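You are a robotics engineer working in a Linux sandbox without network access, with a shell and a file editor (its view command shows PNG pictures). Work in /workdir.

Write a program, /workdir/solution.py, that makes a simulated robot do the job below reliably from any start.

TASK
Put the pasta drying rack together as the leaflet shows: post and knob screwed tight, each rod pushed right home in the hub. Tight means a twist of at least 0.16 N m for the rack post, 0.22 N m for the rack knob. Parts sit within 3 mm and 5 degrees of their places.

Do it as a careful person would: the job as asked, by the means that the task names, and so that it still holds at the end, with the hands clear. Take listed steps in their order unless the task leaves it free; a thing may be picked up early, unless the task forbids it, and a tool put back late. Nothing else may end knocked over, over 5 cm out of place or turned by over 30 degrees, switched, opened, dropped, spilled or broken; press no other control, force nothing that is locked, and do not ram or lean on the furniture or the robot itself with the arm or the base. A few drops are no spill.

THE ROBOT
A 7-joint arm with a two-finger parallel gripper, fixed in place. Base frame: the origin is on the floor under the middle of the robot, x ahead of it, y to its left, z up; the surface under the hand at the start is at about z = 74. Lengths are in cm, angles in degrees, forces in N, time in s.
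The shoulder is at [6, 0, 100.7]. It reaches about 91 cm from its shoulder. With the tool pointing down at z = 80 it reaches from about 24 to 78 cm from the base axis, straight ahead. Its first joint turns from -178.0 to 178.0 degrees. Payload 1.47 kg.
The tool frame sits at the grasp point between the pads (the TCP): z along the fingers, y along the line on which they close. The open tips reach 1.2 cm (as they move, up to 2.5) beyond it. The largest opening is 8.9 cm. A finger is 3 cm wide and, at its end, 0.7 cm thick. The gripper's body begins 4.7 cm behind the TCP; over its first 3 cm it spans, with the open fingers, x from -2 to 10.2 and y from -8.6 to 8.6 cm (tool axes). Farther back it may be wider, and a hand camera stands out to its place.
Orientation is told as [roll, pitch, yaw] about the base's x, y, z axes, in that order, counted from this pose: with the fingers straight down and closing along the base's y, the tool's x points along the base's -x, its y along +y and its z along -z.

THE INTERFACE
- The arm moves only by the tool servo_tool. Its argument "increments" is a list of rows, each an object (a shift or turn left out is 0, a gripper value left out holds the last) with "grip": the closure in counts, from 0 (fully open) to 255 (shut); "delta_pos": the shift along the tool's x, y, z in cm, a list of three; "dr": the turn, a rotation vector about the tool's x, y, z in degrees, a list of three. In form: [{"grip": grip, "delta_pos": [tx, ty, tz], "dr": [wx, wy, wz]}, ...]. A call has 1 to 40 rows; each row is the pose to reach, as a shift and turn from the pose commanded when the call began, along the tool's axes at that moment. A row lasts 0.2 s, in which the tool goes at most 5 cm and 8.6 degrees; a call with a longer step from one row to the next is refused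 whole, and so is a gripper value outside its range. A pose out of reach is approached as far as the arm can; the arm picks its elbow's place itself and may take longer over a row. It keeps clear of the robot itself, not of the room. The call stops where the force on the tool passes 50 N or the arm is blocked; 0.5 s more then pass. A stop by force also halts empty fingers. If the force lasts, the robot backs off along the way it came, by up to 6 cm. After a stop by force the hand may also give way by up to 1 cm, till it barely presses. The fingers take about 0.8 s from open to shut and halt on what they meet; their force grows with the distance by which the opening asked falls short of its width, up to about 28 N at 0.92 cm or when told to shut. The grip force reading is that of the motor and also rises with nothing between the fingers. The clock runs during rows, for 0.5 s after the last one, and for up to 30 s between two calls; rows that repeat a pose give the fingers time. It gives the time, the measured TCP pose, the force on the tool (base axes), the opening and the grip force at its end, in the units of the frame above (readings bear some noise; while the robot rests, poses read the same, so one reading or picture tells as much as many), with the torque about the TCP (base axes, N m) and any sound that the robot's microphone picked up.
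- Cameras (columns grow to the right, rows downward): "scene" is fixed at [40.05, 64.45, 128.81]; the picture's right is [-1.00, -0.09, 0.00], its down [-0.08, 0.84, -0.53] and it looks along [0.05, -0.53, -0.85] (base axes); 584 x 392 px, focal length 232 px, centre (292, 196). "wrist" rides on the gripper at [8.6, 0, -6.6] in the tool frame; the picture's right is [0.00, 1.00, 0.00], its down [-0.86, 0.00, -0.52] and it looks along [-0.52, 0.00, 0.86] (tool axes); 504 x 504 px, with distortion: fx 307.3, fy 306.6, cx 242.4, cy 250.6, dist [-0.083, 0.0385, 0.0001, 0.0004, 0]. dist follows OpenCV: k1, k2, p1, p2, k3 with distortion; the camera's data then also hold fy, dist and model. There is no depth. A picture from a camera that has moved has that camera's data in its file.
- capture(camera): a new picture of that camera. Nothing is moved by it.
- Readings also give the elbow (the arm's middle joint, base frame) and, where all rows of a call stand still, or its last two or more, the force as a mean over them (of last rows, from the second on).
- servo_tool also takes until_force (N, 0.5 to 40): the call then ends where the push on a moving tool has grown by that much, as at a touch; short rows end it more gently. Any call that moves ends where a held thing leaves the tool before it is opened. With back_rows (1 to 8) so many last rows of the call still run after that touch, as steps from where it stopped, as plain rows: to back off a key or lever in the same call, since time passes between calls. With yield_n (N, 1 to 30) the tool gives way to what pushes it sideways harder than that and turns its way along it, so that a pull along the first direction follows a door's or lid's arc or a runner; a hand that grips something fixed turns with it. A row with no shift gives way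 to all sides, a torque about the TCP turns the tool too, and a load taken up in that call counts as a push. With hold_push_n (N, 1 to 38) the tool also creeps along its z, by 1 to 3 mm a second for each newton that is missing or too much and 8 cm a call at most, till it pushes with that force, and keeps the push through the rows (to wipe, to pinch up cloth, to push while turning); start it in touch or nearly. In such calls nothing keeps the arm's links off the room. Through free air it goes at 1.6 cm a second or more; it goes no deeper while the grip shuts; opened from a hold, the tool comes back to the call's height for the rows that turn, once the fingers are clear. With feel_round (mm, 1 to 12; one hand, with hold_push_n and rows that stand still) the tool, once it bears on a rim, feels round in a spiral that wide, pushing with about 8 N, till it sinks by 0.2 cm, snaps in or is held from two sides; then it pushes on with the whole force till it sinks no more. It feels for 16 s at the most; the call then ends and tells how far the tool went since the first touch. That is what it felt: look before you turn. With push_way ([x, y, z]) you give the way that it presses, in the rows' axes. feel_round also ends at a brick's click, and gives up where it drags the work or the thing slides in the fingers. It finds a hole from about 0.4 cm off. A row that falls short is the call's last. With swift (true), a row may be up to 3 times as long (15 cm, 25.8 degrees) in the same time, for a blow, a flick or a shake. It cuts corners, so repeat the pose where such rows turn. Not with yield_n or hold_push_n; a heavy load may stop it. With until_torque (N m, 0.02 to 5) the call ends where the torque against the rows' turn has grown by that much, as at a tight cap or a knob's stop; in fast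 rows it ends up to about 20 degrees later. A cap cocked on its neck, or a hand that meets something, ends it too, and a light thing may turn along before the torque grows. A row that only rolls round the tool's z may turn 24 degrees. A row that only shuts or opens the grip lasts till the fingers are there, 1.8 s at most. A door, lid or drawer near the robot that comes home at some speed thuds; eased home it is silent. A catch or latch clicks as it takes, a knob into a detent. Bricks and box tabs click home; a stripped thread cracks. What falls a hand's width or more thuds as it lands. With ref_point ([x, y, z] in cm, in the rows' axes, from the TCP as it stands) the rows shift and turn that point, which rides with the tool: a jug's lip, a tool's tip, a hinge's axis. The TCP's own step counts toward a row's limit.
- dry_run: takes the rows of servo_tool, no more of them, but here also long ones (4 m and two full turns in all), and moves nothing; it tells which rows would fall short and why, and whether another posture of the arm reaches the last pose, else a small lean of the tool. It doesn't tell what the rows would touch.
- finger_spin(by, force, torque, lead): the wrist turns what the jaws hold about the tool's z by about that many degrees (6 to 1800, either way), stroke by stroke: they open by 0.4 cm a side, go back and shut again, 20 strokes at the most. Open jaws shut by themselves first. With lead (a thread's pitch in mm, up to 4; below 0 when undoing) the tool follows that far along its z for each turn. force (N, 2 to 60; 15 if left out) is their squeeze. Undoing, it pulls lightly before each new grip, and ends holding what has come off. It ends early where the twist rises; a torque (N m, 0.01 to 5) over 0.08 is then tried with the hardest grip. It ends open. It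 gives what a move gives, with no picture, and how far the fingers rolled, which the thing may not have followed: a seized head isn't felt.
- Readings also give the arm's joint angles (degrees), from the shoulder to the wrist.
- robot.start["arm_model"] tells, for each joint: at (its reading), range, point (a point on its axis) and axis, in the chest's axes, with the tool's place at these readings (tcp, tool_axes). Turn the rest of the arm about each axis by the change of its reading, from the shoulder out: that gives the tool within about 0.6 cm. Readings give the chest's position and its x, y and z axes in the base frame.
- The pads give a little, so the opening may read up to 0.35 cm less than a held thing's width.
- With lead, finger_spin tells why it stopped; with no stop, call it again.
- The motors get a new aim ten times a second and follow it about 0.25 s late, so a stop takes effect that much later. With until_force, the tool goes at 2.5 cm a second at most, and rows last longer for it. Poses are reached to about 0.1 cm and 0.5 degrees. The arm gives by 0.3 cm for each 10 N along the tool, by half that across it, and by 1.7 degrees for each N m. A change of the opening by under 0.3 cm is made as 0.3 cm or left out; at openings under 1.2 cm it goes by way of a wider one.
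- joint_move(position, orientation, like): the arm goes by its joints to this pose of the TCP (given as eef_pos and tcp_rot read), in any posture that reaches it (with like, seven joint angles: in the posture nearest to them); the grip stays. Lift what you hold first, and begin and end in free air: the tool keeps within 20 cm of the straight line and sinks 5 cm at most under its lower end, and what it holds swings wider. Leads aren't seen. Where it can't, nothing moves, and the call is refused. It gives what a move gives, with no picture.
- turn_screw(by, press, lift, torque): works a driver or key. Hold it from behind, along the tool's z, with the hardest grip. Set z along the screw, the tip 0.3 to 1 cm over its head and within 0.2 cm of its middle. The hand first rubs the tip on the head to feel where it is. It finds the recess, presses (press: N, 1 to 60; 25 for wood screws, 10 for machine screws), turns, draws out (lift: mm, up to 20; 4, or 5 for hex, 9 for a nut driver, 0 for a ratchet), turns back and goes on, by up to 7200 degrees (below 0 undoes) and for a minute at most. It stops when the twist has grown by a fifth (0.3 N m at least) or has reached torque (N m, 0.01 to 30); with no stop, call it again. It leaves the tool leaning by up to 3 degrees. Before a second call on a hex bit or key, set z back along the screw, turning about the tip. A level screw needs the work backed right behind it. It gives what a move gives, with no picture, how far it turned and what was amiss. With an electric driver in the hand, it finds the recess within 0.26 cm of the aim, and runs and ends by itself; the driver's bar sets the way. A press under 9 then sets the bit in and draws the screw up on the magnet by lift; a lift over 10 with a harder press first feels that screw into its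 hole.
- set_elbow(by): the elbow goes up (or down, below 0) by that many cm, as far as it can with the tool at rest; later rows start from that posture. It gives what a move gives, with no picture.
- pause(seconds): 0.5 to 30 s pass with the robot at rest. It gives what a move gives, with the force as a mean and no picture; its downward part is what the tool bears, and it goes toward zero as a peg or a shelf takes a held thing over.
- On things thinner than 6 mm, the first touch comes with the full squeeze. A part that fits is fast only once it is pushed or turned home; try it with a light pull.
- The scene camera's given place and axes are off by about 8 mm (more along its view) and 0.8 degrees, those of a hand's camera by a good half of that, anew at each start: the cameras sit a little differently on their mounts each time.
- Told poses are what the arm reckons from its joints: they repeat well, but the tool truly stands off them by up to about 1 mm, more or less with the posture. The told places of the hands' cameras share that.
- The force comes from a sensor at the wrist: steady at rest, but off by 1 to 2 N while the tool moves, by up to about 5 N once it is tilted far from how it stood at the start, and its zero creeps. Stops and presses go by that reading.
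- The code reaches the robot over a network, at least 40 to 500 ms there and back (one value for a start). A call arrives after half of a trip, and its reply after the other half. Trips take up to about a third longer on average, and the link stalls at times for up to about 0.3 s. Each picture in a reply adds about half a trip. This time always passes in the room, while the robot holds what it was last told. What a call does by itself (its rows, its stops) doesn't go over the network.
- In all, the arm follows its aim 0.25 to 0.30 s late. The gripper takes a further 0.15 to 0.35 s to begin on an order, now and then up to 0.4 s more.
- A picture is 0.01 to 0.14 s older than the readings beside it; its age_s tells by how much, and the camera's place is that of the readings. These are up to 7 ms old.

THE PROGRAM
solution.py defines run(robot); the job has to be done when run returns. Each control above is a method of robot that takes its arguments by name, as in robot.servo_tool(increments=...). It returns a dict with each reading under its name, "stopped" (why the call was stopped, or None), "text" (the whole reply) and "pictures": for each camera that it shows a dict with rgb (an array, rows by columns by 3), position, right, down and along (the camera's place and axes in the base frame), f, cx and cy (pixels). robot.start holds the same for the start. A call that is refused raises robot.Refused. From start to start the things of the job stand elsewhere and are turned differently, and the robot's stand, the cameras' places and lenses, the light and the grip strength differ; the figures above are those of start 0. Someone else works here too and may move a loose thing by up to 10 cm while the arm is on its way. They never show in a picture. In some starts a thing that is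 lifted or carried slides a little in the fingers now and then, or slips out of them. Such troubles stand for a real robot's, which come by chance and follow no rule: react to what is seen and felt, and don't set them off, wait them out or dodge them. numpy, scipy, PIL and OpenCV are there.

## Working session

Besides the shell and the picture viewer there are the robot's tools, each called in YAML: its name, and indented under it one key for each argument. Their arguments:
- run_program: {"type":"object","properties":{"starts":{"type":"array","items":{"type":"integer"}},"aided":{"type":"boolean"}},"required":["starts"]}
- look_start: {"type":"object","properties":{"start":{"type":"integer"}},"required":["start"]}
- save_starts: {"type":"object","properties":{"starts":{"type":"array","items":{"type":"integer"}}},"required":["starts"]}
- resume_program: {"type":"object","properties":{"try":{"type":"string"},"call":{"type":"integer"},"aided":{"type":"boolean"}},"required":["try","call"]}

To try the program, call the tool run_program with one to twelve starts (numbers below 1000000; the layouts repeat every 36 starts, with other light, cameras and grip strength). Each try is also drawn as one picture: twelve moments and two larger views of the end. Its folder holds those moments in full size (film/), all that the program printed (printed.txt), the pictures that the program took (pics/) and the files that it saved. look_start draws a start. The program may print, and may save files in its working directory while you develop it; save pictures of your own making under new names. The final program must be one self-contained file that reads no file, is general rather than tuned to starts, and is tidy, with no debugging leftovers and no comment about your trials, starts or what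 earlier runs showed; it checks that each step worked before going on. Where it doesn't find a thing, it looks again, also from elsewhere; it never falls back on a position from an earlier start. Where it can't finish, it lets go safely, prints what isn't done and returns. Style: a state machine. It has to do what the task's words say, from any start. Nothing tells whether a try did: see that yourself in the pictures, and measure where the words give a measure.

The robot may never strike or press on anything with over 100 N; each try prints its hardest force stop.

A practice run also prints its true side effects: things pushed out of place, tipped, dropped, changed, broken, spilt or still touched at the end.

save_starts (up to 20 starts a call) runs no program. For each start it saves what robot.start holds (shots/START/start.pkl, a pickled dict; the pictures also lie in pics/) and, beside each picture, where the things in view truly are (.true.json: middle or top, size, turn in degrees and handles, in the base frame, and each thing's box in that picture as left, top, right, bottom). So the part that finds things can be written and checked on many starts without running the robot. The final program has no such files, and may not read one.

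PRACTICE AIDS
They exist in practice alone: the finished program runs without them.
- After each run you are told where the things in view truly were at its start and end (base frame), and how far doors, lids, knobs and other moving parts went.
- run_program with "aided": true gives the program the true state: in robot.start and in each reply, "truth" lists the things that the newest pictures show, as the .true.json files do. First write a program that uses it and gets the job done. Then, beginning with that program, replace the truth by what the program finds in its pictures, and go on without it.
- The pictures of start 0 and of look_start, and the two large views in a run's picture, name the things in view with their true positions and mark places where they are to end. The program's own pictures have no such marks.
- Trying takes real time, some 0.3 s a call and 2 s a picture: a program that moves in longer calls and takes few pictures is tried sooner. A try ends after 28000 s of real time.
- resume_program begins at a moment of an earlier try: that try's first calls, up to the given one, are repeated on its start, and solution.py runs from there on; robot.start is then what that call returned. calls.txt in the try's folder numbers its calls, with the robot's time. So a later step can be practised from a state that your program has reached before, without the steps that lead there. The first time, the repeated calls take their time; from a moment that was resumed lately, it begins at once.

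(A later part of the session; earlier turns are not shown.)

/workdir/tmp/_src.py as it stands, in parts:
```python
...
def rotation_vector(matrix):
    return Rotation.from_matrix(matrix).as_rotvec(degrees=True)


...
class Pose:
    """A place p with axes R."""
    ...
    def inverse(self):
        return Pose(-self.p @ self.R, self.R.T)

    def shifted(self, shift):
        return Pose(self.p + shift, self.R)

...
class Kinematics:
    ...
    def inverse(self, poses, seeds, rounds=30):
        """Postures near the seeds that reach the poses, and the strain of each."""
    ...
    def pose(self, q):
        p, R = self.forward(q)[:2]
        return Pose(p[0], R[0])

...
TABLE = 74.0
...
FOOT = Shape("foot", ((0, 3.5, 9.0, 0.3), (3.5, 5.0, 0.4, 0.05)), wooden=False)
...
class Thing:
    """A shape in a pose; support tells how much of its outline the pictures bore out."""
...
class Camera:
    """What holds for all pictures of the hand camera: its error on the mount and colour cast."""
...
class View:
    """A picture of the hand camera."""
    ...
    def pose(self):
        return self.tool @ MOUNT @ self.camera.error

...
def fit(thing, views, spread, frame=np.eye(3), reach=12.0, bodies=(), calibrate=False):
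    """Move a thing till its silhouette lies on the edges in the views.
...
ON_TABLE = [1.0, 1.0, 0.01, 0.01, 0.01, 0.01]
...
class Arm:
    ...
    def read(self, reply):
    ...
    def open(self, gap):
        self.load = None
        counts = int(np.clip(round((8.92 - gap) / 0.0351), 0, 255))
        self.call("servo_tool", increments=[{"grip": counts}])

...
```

```bash
cd /workdir; cat > tmp/lib.py <<'EOF'
import pickle,glob,sys,os,time
_src=''.join(open(f).read() for f in sorted(glob.glob('/workdir/src/[a-h]_*.py')))
exec(compile(_src,'SRC','exec'))
open('/workdir/tmp/_src.py','w').write(_src)
np.set_printoptions(precision=2,suppress=True,linewidth=200)
def load(f,cam,own=False):
    D=pickle.load(open(f,'rb'))
    if 'png' in D: D['pic']['rgb']=cv2.imdecode(D['png'],1)
    if own: cam.error=Pose(*D['error']); cam.cast=D['cast']
    v=View(cam,D['pic'],Pose(D['p'],D['R']),D.get('gap',8.9)); v.truth=D.get('truth'); v.name=f; v.state=D.get('state'); v.q=D.get('q'); v.D=D; return v
def tile(ims,cols,out='/workdir/tmp/a.png'):
    ims=[np.clip(i,0,255).astype(np.uint8) for i in ims]; ims=[i if i.ndim==3 else cv2.cvtColor(i,cv2.COLOR_GRAY2BGR) for i in ims]
    h=max(i.shape[0] for i in ims); w=max(i.shape[1] for i in ims)
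    ims=[cv2.copyMakeBorder(i,0,h-i.shape[0]+2,0,w-i.shape[1]+2,0) for i in ims]
    while len(ims)%cols: ims.append(ims[0]*0)
    cv2.imwrite(out,np.vstack([np.hstack(ims[i:i+cols]) for i in range(0,len(ims),cols)]))
def true(v,name):
    return [x for x in v.truth or [] if name in x['name']]
EOF
cat > tmp/c1.py <<'EOF'
exec(open('/workdir/tmp/lib.py').read())
for s in (1,18,30,3):
    cam=Camera(); vs=[load(f,cam) for f in sorted(glob.glob(f'runs/016_start{s}/v*.pkl'))]
    cam.cast=vs[-1].D['cast']
    c=np.array([x for v in vs for x in true(v,'foot')][0]['centre']); T=Thing(FOOT,Pose([c[0],c[1],TABLE]))
    f=T
    for r in (12,3,3): f=fit(f,vs,ON_TABLE,reach=r,calibrate=True)
    print(s,len(vs),c,'err',f.pose.p-T.pose.p,'cam',cam.error.p,rotation_vector(cam.error.R),f.support)
    for v in vs:
        g=fit(f,[v],ON_TABLE,reach=3); h=fit(f,[v],[1,1,1,.01,.01,.01],reach=3)
        print('  ',v.state,v.q.round(),g.pose.p-T.pose.p,'%.2f'%g.support,h.pose.p-T.pose.p, (v.tool.inverse()@Pose(v.lens['position'])).p, rotation_vector(v.tool.R.T@v.D['R']))
EOF
python3 tmp/c1.py
```

```text
1 32 [44.7  4.  76.5] err [ 0.04 -0.02 -0.01] cam [-0.06  0.47 -0.12] [-0.27  0.34 -0.14] 0.9826713395638629
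    [ 32. -58.   0. 136. -10.  78.  23.] [ 0.06  0.05 -0.01] 0.99 [ 0.08  0.04 -0.09] [ 8.57  0.12 -6.59] [0.08 0.09 0.05]
    [-48. -42.  -2. 129.  13.  71. -35.] [ 0.08  0.02 -0.01] 0.93 [ 0.11  0.13 -0.2 ] [ 8.6   0.1  -6.57] [ 0.02 -0.04  0.13]
    [-34.  -9.   1. 104.  10.  61. -23.] [ 0.07  0.02 -0.01] 0.91 [ 0.04  0.19 -0.29] [ 8.58  0.1  -6.57] [ 0.12 -0.2   0.03]
    [ -3. -16.   0. 110.   1.  59.  -2.] [ 0.09  0.02 -0.01] 0.94 [ 0.07  0.03 -0.06] [ 8.53  0.1  -6.54] [ 0.07 -0.03  0.09]
    [ 26. -14.   1. 108.  -8.  61.  20.] [ 0.01  0.03 -0.01] 1.00 [-0.02 -0.01 -0.13] [ 8.56  0.11 -6.58] [-0.11 -0.02  0.1 ]
    [ 45.   3.   9.  89. -16.  66.  37.] [ 0.01 -0.07 -0.01] 1.00 [ 0.02 -0.16 -0.11] [ 8.55  0.17 -6.59] [ 0.01 -0.05 -0.01]
   (-140, 0, 24) [  4. -12.   2. 138.   0.  54. 139.] [ 0.01 -0.01 -0.  ] 0.99 [ 0.01 -0.01  0.01] [ 8.76 -0.04 -6.52] [-0.15 -0.01  0.03]
   (-140, 26, 24) [ 50.  20. -37. 106.  -3.  80. 147.] [ 0.01 -0.   -0.01] 0.95 [ 0.01 -0.01 -0.03] [ 8.66 -0.   -6.52] [-0.08  0.02  0.03]
   (-140, 55, 26) [ 38.  66. -33.  43.   1. 124. 144.] [-0.   -0.03 -0.  ] 1.00 [-0.   -0.03  0.01] [ 8.58 -0.01 -6.46] [-0.02 -0.08 -0.07]
   (-140, 10, 17) [ 12.   6.  -1. 129.  -7.  53. 150.] [ 0.05 -0.02 -0.  ] 1.00 [ 0.05 -0.02 -0.  ] [ 8.74  0.01 -6.51] [-0.15 -0.05  0.06]
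   (-100, 0, 24) [  5. -11.  -1. 137.  -0.  54.  99.] [ 0.06 -0.02 -0.01] 0.98 [ 0.06 -0.02 -0.01] [ 8.73  0.08 -6.52] [-0.04 -0.11 -0.02]
   (-100, 26, 24) [ 13.   2.  13. 125. -25.  68. 132.] [ 0.02 -0.   -0.01] 0.96 [ 0.02 -0.   -0.02] [ 8.66  0.07 -6.51] [-0.06 -0.14 -0.02]
   (-100, 55, 26) [ 72.  35. -36. 101. -21.  88. 136.] [-0.01 -0.06 -0.  ] 0.99 [-0.   -0.06  0.02] [ 8.61  0.04 -6.51] [ 0.03 -0.09  0.01]
   (-100, 10, 17) [ 19.   0.  -5. 137. -13.  47. 118.] [ 0.01 -0.01 -0.01] 1.00 [ 0.   -0.02 -0.03] [ 8.73  0.04 -6.53] [-0.06 -0.15  0.07]
   (-50, 0, 24) [  8.  -9.  -3. 135.  -1.  54.  49.] [ 0.04 -0.03 -0.  ] 1.00 [ 0.04 -0.03  0.02] [ 8.65  0.11 -6.5 ] [ 0.11 -0.11 -0.05]
   (-50, 26, 24) [ 23. -22.   0. 153. -35.  44.  92.] [ 0.04  0.01 -0.  ] 0.97 [0.04 0.01 0.04] [ 8.61  0.12 -6.47] [0.05 0.   0.05]
   (-50, 55, 26) [ 58.  23.   8. 138. 118. -66. -20.] [ 0.03 -0.06 -0.  ] 0.99 [ 0.02 -0.06  0.04] [ 8.56  0.1  -6.57] [-0.08 -0.03  0.04]
   (-50, 10, 17) [ 12. -10.   0. 150. -14.  35.  68.] [ 0.03 -0.04 -0.  ] 1.00 [ 0.02 -0.04  0.01] [ 8.64  0.08 -6.52] [ 0.03 -0.08  0.14]
   (0, 0, 24) [  9.  -8.  -3. 134.  -0.  54.   0.] [ 0.02 -0.01 -0.  ] 0.97 [ 0.02 -0.01  0.01] [ 8.6   0.08 -6.52] [ 0.15 -0.07  0.01]
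   (0, 10, 17) [  9. -14.  -3. 157.  -1.  28.   1.] [ 0.02 -0.05 -0.  ] 0.97 [ 0.01 -0.05  0.02] [ 8.58  0.06 -6.51] [0.06 0.   0.08]
   (50, 0, 24) [ 12.  -9.  -5. 135.  -1.  54. -48.] [ 0.03  0.01 -0.  ] 0.99 [0.03 0.01 0.01] [ 8.5   0.02 -6.51] [ 0.15  0.02 -0.01]
   (50, 26, 24) [-12. -22.   1. 153.  36.  44. -93.] [ 0.05  0.01 -0.01] 0.98 [ 0.05  0.01 -0.01] [ 8.51  0.01 -6.6 ] [-0.01  0.18  0.05]
   (50, 55, 26) [ -49.   22.   -5.  138. -119.  -65.   20.] [ 0.07 -0.04 -0.  ] 0.99 [ 0.06 -0.04  0.01] [ 8.51  0.02 -6.64] [-0.06  0.11  0.16]
   (50, 10, 17) [  1. -10.  -1. 151.  14.  34. -68.] [-0.    0.01 -0.  ] 0.99 [-0.    0.01  0.  ] [ 8.51  0.04 -6.57] [0.02 0.03 0.01]
   (100, 0, 24) [  6. -11.   2. 137.   0.  54. -99.] [ 0.04 -0.03 -0.  ] 0.99 [ 0.04 -0.03  0.02] [ 8.56 -0.06 -6.51] [-0.03  0.05 -0.07]
   (100, 26, 24) [  -1.    2.  -12.  125.   25.   68. -132.] [ 0.03 -0.   -0.01] 0.97 [ 0.03  0.   -0.02] [ 8.53 -0.07 -6.6 ] [0.02 0.14 0.05]
   (100, 55, 26) [ -60.   35.   36.  102.   21.   87. -136.] [ 0.04 -0.01 -0.  ] 0.99 [ 0.04 -0.02  0.08] [ 8.51 -0.08 -6.56] [-0.03  0.06 -0.04]
   (100, 10, 17) [  -6.    0.    4.  137.   13.   47. -118.] [ 0.03 -0.04 -0.01] 0.99 [ 0.03 -0.04 -0.01] [ 8.56 -0.07 -6.56] [0.02 0.15 0.07]
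   (140, 0, 24) [   9.  -12.   -1.  138.   -0.   54. -138.] [ 0.05 -0.03 -0.  ] 0.99 [ 0.05 -0.03 -0.  ] [ 8.66 -0.09 -6.56] [-0.02  0.1   0.11]
   (140, 26, 24) [ -37.   19.   36.  106.    3.   80. -148.] [ 0.06  0.01 -0.01] 0.98 [ 0.06  0.01 -0.01] [ 8.62 -0.13 -6.53] [-0.05  0.14  0.01]
   (140, 55, 26) [ -27.   67.   35.   43.   -2.  124. -142.] [-0.   -0.03 -0.  ] 1.00 [ 0.   -0.03  0.02] [ 8.56 -0.09 -6.52] [-0.12  0.06 -0.02]
   (140, 10, 17) [  -1.    6.    2.  129.    7.   53. -150.] [ 0.02 -0.04 -0.  ] 0.99 [ 0.02 -0.04  0.01] [ 8.61 -0.09 -6.54] [-0.1   0.1   0.02]
18 27 [39.7  7.3 76.5] err [ 0.06 -0.04  0.01] cam [ 0.13 -0.1  -0.25] [-0.13 -0.11  0.  ] 0.998567335243553
    [ 32. -58.   1. 136. -10.  78.  23.] [0.11 0.02 0.01] 1.00 [ 0.11  0.02 -0.02] [ 8.55  0.05 -6.6 ] [ 0.1  -0.03 -0.  ]
    [-48. -42.  -2. 129.  13.  71. -35.] [ 0.1  -0.04  0.01] 1.00 [ 0.11  0.04 -0.13] [ 8.62  0.04 -6.54] [ 0.01 -0.02  0.08]
    [-31.  -9.  -2. 104.   9.  61. -23.] [ 0.07 -0.05  0.01] 0.89 [ 0.05  0.03 -0.09] [ 8.57  0.05 -6.56] [0.04 0.   0.02]
    [ -3. -16.   0. 110.   0.  60.  -1.] [0.09 0.01 0.01] 1.00 [ 0.07  0.02 -0.04] [ 8.58  0.05 -6.55] [-0.1   0.03  0.08]
    [ 27. -14.   0. 108.  -8.  61.  19.] [ 0.05 -0.02  0.01] 1.00 [ 0.05 -0.02  0.01] [ 8.58  0.05 -6.56] [ 0.  0. -0.]
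    [ 38.   4.  17.  89. -16.  66.  37.] [ 0.12 -0.1   0.01] 1.00 [ 0.11 -0.27 -0.19] [ 8.51  0.03 -6.6 ] [ 0.01 -0.04  0.03]
   (-140, 0, 24) [-25. -27.  34. 147.  17.  57. 124.] [ 0.08 -0.03  0.01] 0.99 [ 0.08 -0.03  0.  ] [ 8.72  0.03 -6.57] [ 0.07 -0.04 -0.01]
   (-140, 26, 24) [ 24.   7.   0. 118. -12.  79. 157.] [ 0.1  -0.04  0.01] 1.00 [ 0.09 -0.04 -0.  ] [ 8.7   0.04 -6.54] [-0.06 -0.03  0.05]
   (-140, 55, 26) [ 55.  52. -36.  72.   0. 112. 146.] [ 0.03 -0.08  0.01] 1.00 [ 0.03 -0.08  0.05] [ 8.6   0.01 -6.53] [ 0.   -0.02 -0.03]
   (-140, 10, 17) [ 23.  -2.  -5. 139.  -8.  52. 151.] [ 0.07 -0.02  0.01] 1.00 [ 0.07 -0.02  0.03] [ 8.71  0.01 -6.54] [-0.05  0.03  0.06]
   (-100, 0, 24) [  9. -21.   1. 146.   0.  55.  98.] [ 0.07 -0.03  0.01] 1.00 [ 0.07 -0.03 -0.01] [ 8.68  0.04 -6.56] [-0.03 -0.02 -0.01]
   (-100, 26, 24) [ 32.  -6.   2. 135. -24.  68. 134.] [ 0.06 -0.03  0.01] 1.00 [ 0.06 -0.03  0.02] [ 8.66  0.04 -6.53] [ 0.01 -0.06 -0.02]
   (-100, 55, 26) [ 82.  27. -35. 111. -22.  88. 142.] [ 0.09 -0.08  0.01] 1.00 [ 0.09 -0.07  0.05] [ 8.6   0.06 -6.53] [-0.01 -0.04  0.03]
   (-100, 10, 17) [ 22.  -9.  -0. 147. -14.  46. 120.] [ 0.08 -0.03  0.01] 1.00 [ 0.08 -0.02  0.02] [ 8.68  0.05 -6.54] [-0.07 -0.06  0.04]
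   (-50, 0, 24) [ 11. -19.  -0. 145.  -0.  54.  49.] [ 0.04 -0.04  0.01] 1.00 [ 0.04 -0.04  0.01] [ 8.65  0.08 -6.54] [ 0.07 -0.03 -0.01]
   (-50, 55, 26) [ 74.  20.   7. 143. 125. -66. -16.] [ 0.08 -0.05  0.01] 1.00 [ 0.08 -0.05  0.03] [ 8.61  0.09 -6.57] [ 0.07 -0.01  0.01]
   (0, 0, 24) [ 14. -18.  -2. 144.  -0.  54.   0.] [ 0.06 -0.05  0.01] 1.00 [ 0.06 -0.05  0.01] [ 8.57  0.02 -6.56] [ 0.1  -0.01 -0.02]
   (50, 0, 24) [ 14. -19.  -0. 144.  -0.  54. -48.] [ 0.05 -0.04  0.01] 1.00 [ 0.05 -0.04  0.03] [ 8.58  0.   -6.54] [-0.01  0.07 -0.03]
   (50, 55, 26) [ -50.   19.   -6.  144. -125.  -66.   15.] [ 0.05 -0.03  0.01] 1.00 [ 0.05 -0.03 -0.01] [ 8.56 -0.01 -6.65] [-0.09  0.04  0.03]
   (100, 0, 24) [ 14. -21.   0. 146.   0.  55. -98.] [ 0.09 -0.05  0.01] 1.00 [ 0.09 -0.05  0.03] [ 8.63 -0.06 -6.57] [ 0.    0.07 -0.03]
   (100, 26, 24) [  -8.   -7.   -1.  135.   24.   68. -134.] [ 0.09 -0.03  0.01] 1.00 [ 0.09 -0.03  0.01] [ 8.56 -0.06 -6.59] [0.01 0.05 0.08]
   (100, 55, 26) [ -58.   27.   36.  111.   22.   87. -142.] [ 0.03 -0.01  0.01] 1.00 [ 0.03 -0.01 -0.01] [ 8.56 -0.07 -6.65] [ 0.    0.02 -0.06]
   (100, 10, 17) [   3.   -9.   -0.  148.   13.   46. -119.] [ 0.1  -0.05  0.01] 1.00 [ 0.1  -0.05  0.01] [ 8.6  -0.08 -6.58] [-0.06  0.07  0.08]
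   (140, 0, 24) [  48.  -27.  -33.  147.  -17.   57. -124.] [ 0.05 -0.03  0.01] 1.00 [ 0.05 -0.03  0.01] [ 8.62 -0.05 -6.57] [ 0.01  0.04 -0.04]
   (140, 26, 24) [   0.    7.   -0.  117.   12.   79. -157.] [ 0.07 -0.04  0.01] 1.00 [ 0.07 -0.04  0.01] [ 8.62 -0.09 -6.54] [-0.04  0.01 -0.03]
   (140, 55, 26) [ -31.   52.   36.   72.   -0.  112. -146.] [ 0.02 -0.03  0.01] 1.00 [ 0.01 -0.03 -0.02] [ 8.62 -0.13 -6.57] [-0.07  0.   -0.03]
   (140, 10, 17) [   2.   -2.    4.  139.    7.   52. -151.] [ 0.07 -0.05  0.01] 1.00 [ 0.07 -0.05  0.02] [ 8.64 -0.06 -6.55] [-0.03  0.08 -0.01]
30 31 [56.1 11.4 76.5] err [-0.   -0.02  0.  ] cam [-0.04  0.55 -1.08] [ 0.83  0.23 -0.13] 0.9981389578163772
    [ 32. -58.   0. 136. -10.  78.  23.] [-0.04  0.08  0.  ] 1.00 [ 0.03  0.08 -0.16] [ 8.73 -0.07 -6.63] [-0.06  0.12 -0.15]
    [-48. -42.  -2. 128.  13.  72. -35.] [0.09 0.07 0.  ] 1.00 [0.07 0.03 0.07] [ 8.67 -0.14 -6.5 ] [-0.13  0.08 -0.05]
    [-33.  -9.   0. 104.  10.  62. -23.] [0.03 0.05 0.  ] 0.98 [ 0.03  0.14 -0.14] [ 8.66 -0.08 -6.55] [-0.02 -0.   -0.1 ]
    [ -2. -16.  -0. 110.   1.  59.  -2.] [0.02 0.02 0.  ] 0.99 [ 0.02  0.02 -0.01] [ 8.67 -0.07 -6.53] [-0.05  0.06 -0.05]
    [ 26. -14.   1. 108.  -8.  61.  20.] [0.04 0.05 0.  ] 1.00 [0.04 0.06 0.07] [ 8.65 -0.05 -6.5 ] [-0.05 -0.01  0.28]
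    [ 45.   3.  10.  90. -16.  66.  37.] [ 0.04 -0.04  0.  ] 1.00 [0.03 0.   0.07] [ 8.68  0.04 -6.47] [-0.05 -0.04 -0.13]
   (-140, 0, 24) [ 17.   9.  -5. 114.   1.  57. 138.] [ 0.   -0.02  0.  ] 1.00 [ 0.   -0.02 -0.09] [ 8.56 -0.02 -6.67] [ 0.06  0.1  -0.09]
   (-140, 26, 24) [ 44.  44. -35.  70.   7.  93. 139.] [-0.02  0.05  0.  ] 1.00 [-0.02  0.05  0.03] [ 8.52 -0.03 -6.58] [ 0.16  0.12 -0.01]
   (-140, 10, 17) [ 47.  30. -35. 101.  12.  62. 135.] [0.01 0.01 0.  ] 1.00 [0.01 0.01 0.01] [ 8.6  -0.04 -6.56] [ 0.12  0.07 -0.09]
   (-100, 0, 24) [ 11.  10.   0. 113.  -0.  57.  99.] [-0.04 -0.02  0.  ] 1.00 [-0.04 -0.02  0.04] [ 8.57 -0.08 -6.55] [ 0.09  0.11 -0.15]
   (-100, 26, 24) [ 27.  22.   2. 100. -25.  73. 126.] [-0.03 -0.02  0.  ] 0.99 [-0.03 -0.02 -0.02] [ 8.55 -0.08 -6.62] [-0.03  0.18 -0.03]
   (-100, 55, 26) [ 45.  49.  -2.  69. -38. 101. 136.] [-0.05 -0.05  0.  ] 1.00 [-0.05 -0.05  0.01] [ 8.55 -0.07 -6.64] [ 0.07  0.14 -0.04]
   (-100, 10, 17) [ 20.  19.  -0. 112. -12.  52. 115.] [-0.01 -0.04  0.  ] 1.00 [-0.01 -0.04  0.01] [ 8.56 -0.06 -6.56] [ 0.01  0.12 -0.03]
   (-50, 0, 24) [ 11.  12.   1. 110.  -0.  57.  49.] [-0.02 -0.02  0.  ] 1.00 [-0.02 -0.02  0.05] [ 8.67 -0.09 -6.54] [-0.01  0.01 -0.1 ]
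   (-50, 26, 24) [ 22.  -1.   4. 133. -36.  42.  89.] [-0.01  0.    0.  ] 0.99 [-0.01  0.    0.01] [ 8.64 -0.05 -6.55] [-0.    0.15 -0.05]
   (-50, 55, 26) [ 47.   4.   1. 139. -71.  60. 137.] [ 0.01 -0.01  0.  ] 0.99 [ 0.01 -0.01  0.02] [ 8.58 -0.04 -6.55] [ 0.07  0.1  -0.07]
   (-50, 10, 17) [ 18.  10.   0. 127. -14.  38.  66.] [-0.01 -0.02  0.  ] 1.00 [-0.01 -0.02  0.01] [ 8.61 -0.07 -6.57] [-0.07  0.07 -0.02]
   (0, 0, 24) [ 12.  13.   1. 110.  -0.  58.   0.] [-0.02 -0.03  0.  ] 0.99 [-0.02 -0.03 -0.01] [ 8.7  -0.06 -6.58] [-0.11 -0.01 -0.13]
   (0, 26, 24) [ 12. -11.   2. 150.   1.  15.  -0.] [-0.02 -0.02  0.  ] 0.99 [-0.02 -0.02  0.01] [ 8.69 -0.06 -6.52] [-0.04  0.01 -0.13]
   (0, 10, 17) [ 11.   6.   2. 134.  -0.  30.   0.] [ 0.   -0.03  0.  ] 1.00 [-0.   -0.03  0.01] [ 8.69 -0.05 -6.55] [-0.12 -0.08 -0.04]
   (50, 0, 24) [ 14.  12.   0. 110.  -0.  58. -49.] [-0.   -0.01  0.  ] 1.00 [-0.   -0.01  0.02] [ 8.7   0.03 -6.54] [-0.06 -0.1  -0.12]
   (50, 26, 24) [  2.  -1.  -2. 133.  36.  41. -89.] [0.03 0.01 0.  ] 1.00 [0.03 0.01 0.03] [ 8.64  0.01 -6.53] [-0.02  0.   -0.11]
   (50, 55, 26) [ -21.    4.   -1.  139.   71.   60. -137.] [ 0.03 -0.03  0.  ] 1.00 [ 0.03 -0.04  0.04] [ 8.67  0.   -6.51] [-0.05 -0.08 -0.03]
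   (50, 10, 17) [  8.  10.   0. 127.  13.  38. -66.] [-0.01 -0.02  0.  ] 1.00 [-0.01 -0.02  0.01] [ 8.65  0.04 -6.55] [-0.06 -0.13 -0.06]
   (100, 0, 24) [ 15.  10.  -1. 113.   0.  57. -99.] [-0.08  0.02  0.01] 1.00 [-0.08  0.02  0.08] [ 8.6   0.11 -6.48] [-0.   -0.14 -0.21]
   (100, 26, 24) [  -4.   22.    1.  100.   24.   72. -125.] [0.   0.03 0.  ] 1.00 [ 0.    0.03 -0.  ] [ 8.62  0.08 -6.55] [ 0.01 -0.09 -0.03]
   (100, 55, 26) [ -21.   49.    5.   69.   37.  101. -136.] [-0.05  0.02  0.  ] 1.00 [-0.05  0.03 -0.04] [ 8.65  0.12 -6.61] [0.09 0.03 0.04]
   (100, 10, 17) [   5.   19.    1.  112.   12.   52. -114.] [ 0.   -0.07  0.01] 1.00 [ 0.01 -0.07  0.03] [ 8.66  0.06 -6.54] [ 0.05 -0.15  0.02]
   (140, 0, 24) [  13.    9.    1.  114.   -0.   57. -139.] [-0.05 -0.04  0.  ] 1.00 [-0.05 -0.04 -0.01] [ 8.59  0.1  -6.55] [0.14 0.05 0.05]
   (140, 26, 24) [ -19.   44.   36.   70.   -8.   93. -139.] [ 0.01 -0.03  0.  ] 0.99 [ 0.01 -0.03  0.02] [ 8.61  0.11 -6.53] [ 0.08 -0.05 -0.  ]
   (140, 10, 17) [ -22.   30.   36.  101.  -13.   62. -135.] [-0.02 -0.06  0.  ] 1.00 [-0.02 -0.06 -0.  ] [ 8.58  0.07 -6.56] [ 0.12 -0.06 -0.02]
3 24 [72.9  8.5 76.5] err [ 0.04 -0.05  0.01] cam [0.14 0.43 0.27] [-0.24  0.09  0.02] 0.9355362946912242
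    [ 32. -58.   0. 136. -10.  78.  23.] [ 0.06 -0.09  0.01] 0.96 [-0.06 -0.06  0.24] [ 8.57  0.07 -6.55] [-0.04  0.12  0.1 ]
    [-48. -42.  -2. 128.  13.  72. -35.] [0.12 0.01 0.01] 0.96 [ 0.11 -0.    0.02] [ 8.6   0.07 -6.55] [0.01 0.02 0.15]
    [-34.  -9.   1. 104.  10.  61. -23.] [0.03 0.08 0.01] 0.97 [ 0.04  0.09 -0.02] [ 8.63  0.11 -6.55] [-0.08 -0.    0.12]
    [ -3. -16.   0. 110.   1.  59.  -2.] [-0.01 -0.03  0.01] 1.00 [ 0.01 -0.02 -0.07] [ 8.59  0.11 -6.56] [-0.    0.03  0.07]
    [ 26. -14.   1. 109.  -8.  60.  20.] [ 0.   -0.04  0.01] 0.99 [ 0.04 -0.07 -0.1 ] [ 8.59  0.09 -6.55] [-0.06 -0.03  0.12]
    [ 51.   3.   3.  90. -15.  65.  36.] [ 0.1  -0.15  0.01] 1.00 [ 0.03 -0.06  0.17] [ 8.59  0.09 -6.64] [0.06 0.05 0.05]
   (-140, 0, 24) [ 25.  50. -34.  58.  26.  79. 128.] [ 0.02 -0.03  0.  ] 0.98 [ 0.02 -0.04 -0.04] [ 8.7  -0.02 -6.59] [-0.04  0.03  0.14]
   (-100, 0, 24) [ 6. 48.  0. 54. -0. 77. 99.] [ 0.01 -0.03  0.01] 0.98 [ 0.01 -0.03 -0.01] [ 8.75  0.03 -6.53] [-0.01 -0.02  0.07]
   (-100, 10, 17) [ 13.  57.  -0.  51. -10.  76. 108.] [ 0.04 -0.08  0.01] 0.96 [ 0.05 -0.04  0.12] [ 8.66  0.06 -6.39] [ 0.07 -0.02  0.13]
   (-50, 0, 24) [ 6. 52.  0. 47. -1. 80. 50.] [ 0.02 -0.07  0.  ] 1.00 [ 0.02 -0.07 -0.03] [ 8.68  0.1  -6.56] [0.07 0.   0.11]
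   (-50, 26, 24) [ 17.  29.   0.  93. -31.  48.  79.] [ 0.03 -0.01  0.  ] 0.98 [ 0.03 -0.02 -0.02] [ 8.67  0.1  -6.53] [-0.01 -0.06  0.08]
   (-50, 55, 26) [ 32.  27.  -1. 107. -72.  55. 124.] [ 0.08 -0.04  0.01] 0.99 [ 0.08 -0.04  0.01] [ 8.61  0.1  -6.54] [-0.03  0.    0.03]
   (-50, 10, 17) [12. 40. -1. 81. -9. 54. 60.] [ 0.04 -0.03  0.  ] 1.00 [ 0.04 -0.03 -0.01] [ 8.66  0.09 -6.52] [-0.03 -0.03  0.12]
   (0, 0, 24) [ 7. 55.  1. 42. -1. 83.  0.] [ 0.06 -0.05  0.01] 1.00 [ 0.06 -0.05  0.02] [ 8.6   0.11 -6.54] [ 0.02 -0.03  0.09]
   (0, 26, 24) [  6.  19.   1. 113.  -1.  22.   1.] [ 0.04 -0.04  0.01] 0.99 [ 0.04 -0.04 -0.  ] [ 8.55  0.09 -6.55] [-0.01  0.14  0.04]
   (0, 55, 26) [  8.  18.  -1. 146.  -1. -39.   1.] [ 0.06 -0.02  0.01] 1.00 [ 0.06 -0.02 -0.  ] [ 8.57  0.09 -6.6 ] [-0.05  0.01  0.07]
   (0, 10, 17) [ 7. 35.  1. 91. -1. 44.  1.] [ 0.05 -0.05  0.  ] 1.00 [ 0.05 -0.05 -0.01] [ 8.61  0.09 -6.54] [0.01 0.   0.12]
   (50, 0, 24) [  7.  53.   2.  46.  -1.  81. -49.] [ 0.06 -0.05  0.  ] 0.99 [ 0.06 -0.05 -0.02] [ 8.57  0.03 -6.57] [0.02 0.04 0.05]
   (50, 26, 24) [ -2.  29.  -0.  93.  30.  49. -78.] [ 0.04 -0.04  0.  ] 0.98 [ 0.04 -0.03 -0.02] [ 8.55  0.05 -6.58] [0.04 0.05 0.07]
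   (50, 55, 26) [ -17.   27.    1.  107.   72.   55. -124.] [0.08 0.04 0.01] 0.98 [ 0.08  0.04 -0.  ] [ 8.49  0.04 -6.68] [-0.04  0.07  0.05]
   (50, 10, 17) [  3.  40.  -0.  81.  10.  53. -60.] [ 0.04 -0.05  0.  ] 1.00 [ 0.04 -0.04 -0.04] [ 8.57  0.04 -6.59] [0.05 0.01 0.09]
   (100, 0, 24) [  7.  48.   2.  54.  -2.  78. -98.] [ 0.07 -0.01  0.  ] 0.99 [ 0.07 -0.01 -0.06] [ 8.58 -0.04 -6.58] [-0.01  0.05 -0.  ]
   (100, 10, 17) [   1.   57.    2.   50.    8.   76. -108.] [0.05 0.1  0.01] 0.98 [0.07 0.06 0.1 ] [ 8.47 -0.05 -6.45] [-0.04 -0.03 -0.06]
   (140, 0, 24) [ -10.   50.   35.   57.  -26.   79. -128.] [ 0.08 -0.04  0.01] 0.98 [ 0.08 -0.04  0.02] [ 8.66 -0.06 -6.51] [-0.1   0.04 -0.02]
```

```bash
cd /workdir; cat > tmp/c2.py <<'EOF'
exec(open('/workdir/tmp/lib.py').read())
designs={'A':[(-100,26,24),(-50,26,24),(50,26,24),(100,26,24)],
'B':[(-100,0,24),(0,0,24),(100,0,24)],
'C':[(-100,10,17),(0,10,17),(100,10,17),(0,0,24)],
'D':[(-100,10,17),(100,10,17),(50,55,26),(-50,55,26)],
'E':[(-140,0,24),(-50,10,17),(50,55,26),(140,10,17),(-100,55,26)],
'F':[(-100,10,17),(100,10,17),(0,0,24),(50,55,26),(-50,55,26)]}
for s in (1,18,30):
    cam=Camera(); vs=[load(f,cam) for f in sorted(glob.glob(f'runs/016_start{s}/v*.pkl'))]
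    cam.cast=vs[-1].D['cast']
    c=np.array([x for v in vs for x in true(v,'foot')][0]['centre']); T=Thing(FOOT,Pose([c[0],c[1],TABLE]))
    f=T
    for r in (12,3,3): f=fit(f,vs,ON_TABLE,reach=r,calibrate=True)
    ref=cam.error; F=f
    for name,d in designs.items():
      for sv in (0,1):
        cam.error=Pose(); use=[v for v in vs[6:] if v.state in d]+vs[:6]*sv
        f=Thing(FOOT,T.pose.shifted([.5,.3,0]))
        for r in (12,3): f=fit(f,use,ON_TABLE,reach=r,calibrate=True)
        pts=np.array([[0,1,11],[0,0,20],[0,0,45]])
        e=cam.error(pts)-ref(pts)
        print(s,name,sv,len(use),'foot',(f.pose.p-F.pose.p)[:2],'e11',e[0],'e20',e[1],'e45',e[2])
EOF
python3 tmp/c2.py; grep -n "CALIB" -A8 runs/015_start20/printed.txt | head -20; python3 - <<'EOF'
import pickle,glob
import numpy as np
for f in sorted(glob.glob('/workdir/runs/015_start20/v*.pkl'))[6:14]:
    D=pickle.load(open(f,'rb')); print(D['state'],D['p'].round(1),D['q'].round())
EOF
```

```text
1 A 0 4 foot [-0.    0.03] e11 [0.22 0.24 0.08] e20 [0.09 0.1  0.06] e45 [-0.28 -0.28  0.06]
1 A 1 10 foot [0.01 0.03] e11 [ 0.02 -0.01  0.03] e20 [ 0.02 -0.    0.03] e45 [-0.    0.    0.03]
1 B 0 3 foot [-0.01  0.  ] e11 [ 0.   -0.02 -0.01] e20 [-0.   -0.01 -0.01] e45 [-0.04  0.01 -0.01]
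1 B 1 9 foot [-0.01  0.  ] e11 [ 0.01 -0.03  0.04] e20 [ 0.02 -0.02  0.04] e45 [0.02 0.01 0.04]
1 C 0 4 foot [0.01 0.01] e11 [-0.03  0.   -0.01] e20 [-0.02 -0.02 -0.01] e45 [ 0.03 -0.07 -0.01]
1 C 1 10 foot [0.02 0.01] e11 [-0.01 -0.02 -0.  ] e20 [-0.01 -0.02 -0.  ] e45 [ 0.01 -0.02 -0.  ]
1 D 0 4 foot [-0.02  0.  ] e11 [-0.03 -0.   -0.05] e20 [-0.02  0.01 -0.04] e45 [-0.02  0.03 -0.04]
1 D 1 10 foot [-0.03  0.01] e11 [-0.01 -0.03 -0.02] e20 [-0.01 -0.01 -0.02] e45 [-0.01  0.03 -0.02]
1 E 0 5 foot [-0.01 -0.02] e11 [0.   0.01 0.01] e20 [-0.01 -0.    0.01] e45 [-0.06 -0.03  0.01]
1 E 1 11 foot [-0.01 -0.02] e11 [-0.01 -0.01  0.02] e20 [-0.01 -0.    0.02] e45 [-0.    0.01  0.02]
1 F 0 5 foot [-0.02  0.  ] e11 [-0.03  0.01 -0.05] e20 [-0.02  0.01 -0.05] e45 [-0.01  0.01 -0.05]
1 F 1 11 foot [-0.01  0.01] e11 [-0.01 -0.02 -0.02] e20 [-0.01 -0.01 -0.02] e45 [-0.    0.02 -0.02]
18 A 0 2 foot [0.02 0.  ] e11 [-0.03  0.03  0.03] e20 [-0.02  0.01  0.03] e45 [ 0.   -0.04  0.03]
18 A 1 8 foot [0.02 0.02] e11 [ 0.01 -0.01  0.03] e20 [ 0.   -0.01  0.03] e45 [-0.01  0.01  0.03]
18 B 0 3 foot [0.01 0.  ] e11 [-0.03 -0.02 -0.  ] e20 [-0.01 -0.02 -0.  ] e45 [ 0.04 -0.02 -0.  ]
18 B 1 9 foot [0.01 0.01] e11 [-0.01 -0.03  0.02] e20 [-0.01 -0.02  0.02] e45 [-0.01 -0.    0.02]
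18 C 0 3 foot [ 0.02 -0.01] e11 [-0.01 -0.01  0.01] e20 [-0.01 -0.02  0.01] e45 [ 0.   -0.04  0.01]
18 C 1 9 foot [ 0.02 -0.01] e11 [-0.   -0.02  0.01] e20 [-0.   -0.02  0.01] e45 [-0.   -0.01  0.01]
18 D 0 4 foot [ 0.02 -0.01] e11 [-0.01 -0.01  0.  ] e20 [-0.   -0.01  0.  ] e45 [ 0.03 -0.02  0.  ]
18 D 1 10 foot [ 0.02 -0.01] e11 [ 0.   -0.02  0.01] e20 [ 0.   -0.02  0.01] e45 [ 0.   -0.    0.01]
18 E 0 4 foot [0.02 0.01] e11 [0.03 0.01 0.02] e20 [0.02 0.   0.02] e45 [ 0.   -0.02  0.02]
18 E 1 10 foot [0.02 0.01] e11 [0.03 0.   0.03] e20 [0.02 0.   0.03] e45 [0.   0.   0.03]
18 F 0 5 foot [ 0.02 -0.01] e11 [-0.01 -0.01  0.  ] e20 [-0.   -0.01  0.  ] e45 [ 0.03 -0.02  0.  ]
18 F 1 11 foot [ 0.02 -0.01] e11 [-0.   -0.02  0.01] e20 [-0.   -0.02  0.01] e45 [ 0.   -0.    0.01]
30 A 0 4 foot [-0.    0.03] e11 [ 0.11 -0.17 -0.05] e20 [ 0.04 -0.07 -0.04] e45 [-0.18  0.21 -0.03]
30 A 1 10 foot [0.01 0.04] e11 [-0.01  0.04  0.02] e20 [-0.01  0.03  0.02] e45 [-0.01 -0.    0.02]
30 B 0 3 foot [-0.08  0.01] e11 [ 0.02 -0.01  0.03] e20 [0.   0.   0.03] e45 [-0.05  0.03  0.03]
30 B 1 9 foot [-0.07  0.02] e11 [0.01 0.   0.07] e20 [0.01 0.01 0.07] e45 [0.01 0.04 0.07]
30 C 0 4 foot [-0.01 -0.02] e11 [-0.01 -0.02  0.02] e20 [-0.01 -0.02  0.02] e45 [-0.03 -0.02  0.02]
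30 C 1 10 foot [-0.   -0.02] e11 [-0.   -0.01  0.01] e20 [ 0.01 -0.01  0.01] e45 [ 0.03 -0.    0.01]
30 D 0 4 foot [ 0.   -0.02] e11 [ 0.04 -0.03  0.  ] e20 [ 0.02 -0.02  0.  ] e45 [-0.02  0.03  0.  ]
30 D 1 10 foot [ 0.   -0.02] e11 [ 0.   -0.03  0.01] e20 [ 0.01 -0.02  0.01] e45 [0.02 0.   0.01]
30 E 0 5 foot [ 0.   -0.01] e11 [ 0.06 -0.03  0.01] e20 [ 0.02 -0.01  0.01] e45 [-0.09  0.03  0.01]
30 E 1 11 foot [ 0.01 -0.01] e11 [ 0.01 -0.    0.01] e20 [ 0.01 -0.    0.01] e45 [0.   0.   0.01]
30 F 0 5 foot [-0.01 -0.02] e11 [ 0.   -0.04  0.  ] e20 [ 0.   -0.02  0.01] e45 [0.   0.04 0.01]
30 F 1 11 foot [-0.01 -0.02] e11 [ 0.   -0.03  0.01] e20 [ 0.01 -0.02  0.01] e45 [0.02 0.01 0.01]
3:CALIBRATE call 15 t=20 cpu=3
4-    fit foot v10 s0.98 [45.9 11.7 76.5] tilt 0.0 az -168.8 err [ 0.1 -0.  -0. ] tilt 0
5-    fit foot v10 s0.98 [45.9 11.7 76.5] tilt 0.0 az -173.1 err [ 0.1 -0.   0. ] tilt 0
6-    fit foot v6 s0.97 [46.04 11.74 76.5 ] tilt 0.0 az -122.4 err [ 0.24  0.04 -0.  ] tilt 0
7-    identify hub v6 s0.98 [ 47.08 -16.87  76.83] tilt 10.7 az 82.7 err [ 0.08 -0.07 -0.07] tilt 10 yaw -108
8-    identify post v6 s0.79 [ 58.06 -16.36  76.3 ] tilt 86.7 az -134.9 err [ 0.06 -0.06  0.1 ] tilt 87
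9-    identify rod v6 s0.97 [42.64 34.55 76.54] tilt 89.8 az 11.1 err [ 0.24  0.15 -0.06] tilt 90 yaw 102
10-    identify rod v6 s0.99 [41.83 38.47 76.59] tilt 89.8 az 11.0 err [ 0.23  0.07 -0.01] tilt 90 yaw 102
11-    identify rod v6 s1.00 [41.09 42.43 76.56] tilt 90.1 az 11.1 err [ 0.29  0.13 -0.04] tilt 90 yaw 102
CALIBRATE [45.5  8.8 92.5] [  9. -11.   2. 137.   6.  52. 110.]
CALIBRATE [49.1 12.6 92.5] [ 15.   2.   2. 120.  -0.  62.   0.]
CALIBRATE [44.  13.9 92.5] [  21.  -11.    1.  136.   -5.   52. -111.]
CALIBRATE [55.8  2.7 86.1] [ -31.   62.   36.   61.    8.  110. -134.]
LOCATE [ 62.3 -23.   91.8] [-26.  49.  -1.  52.  11.  96.  30.]
LOCATE [61.7 -9.4 91.8] [ -3.  27.   0.  89. -19.  73. -58.]
PICK [ 56.6 -17.9  83.1] [ -28.   20.   -0.  119.   48.   42. -110.]
MOUNT [46.2 12.7 92.2] [ 36.  26.   0.  98. -32. 102. -32.]
```

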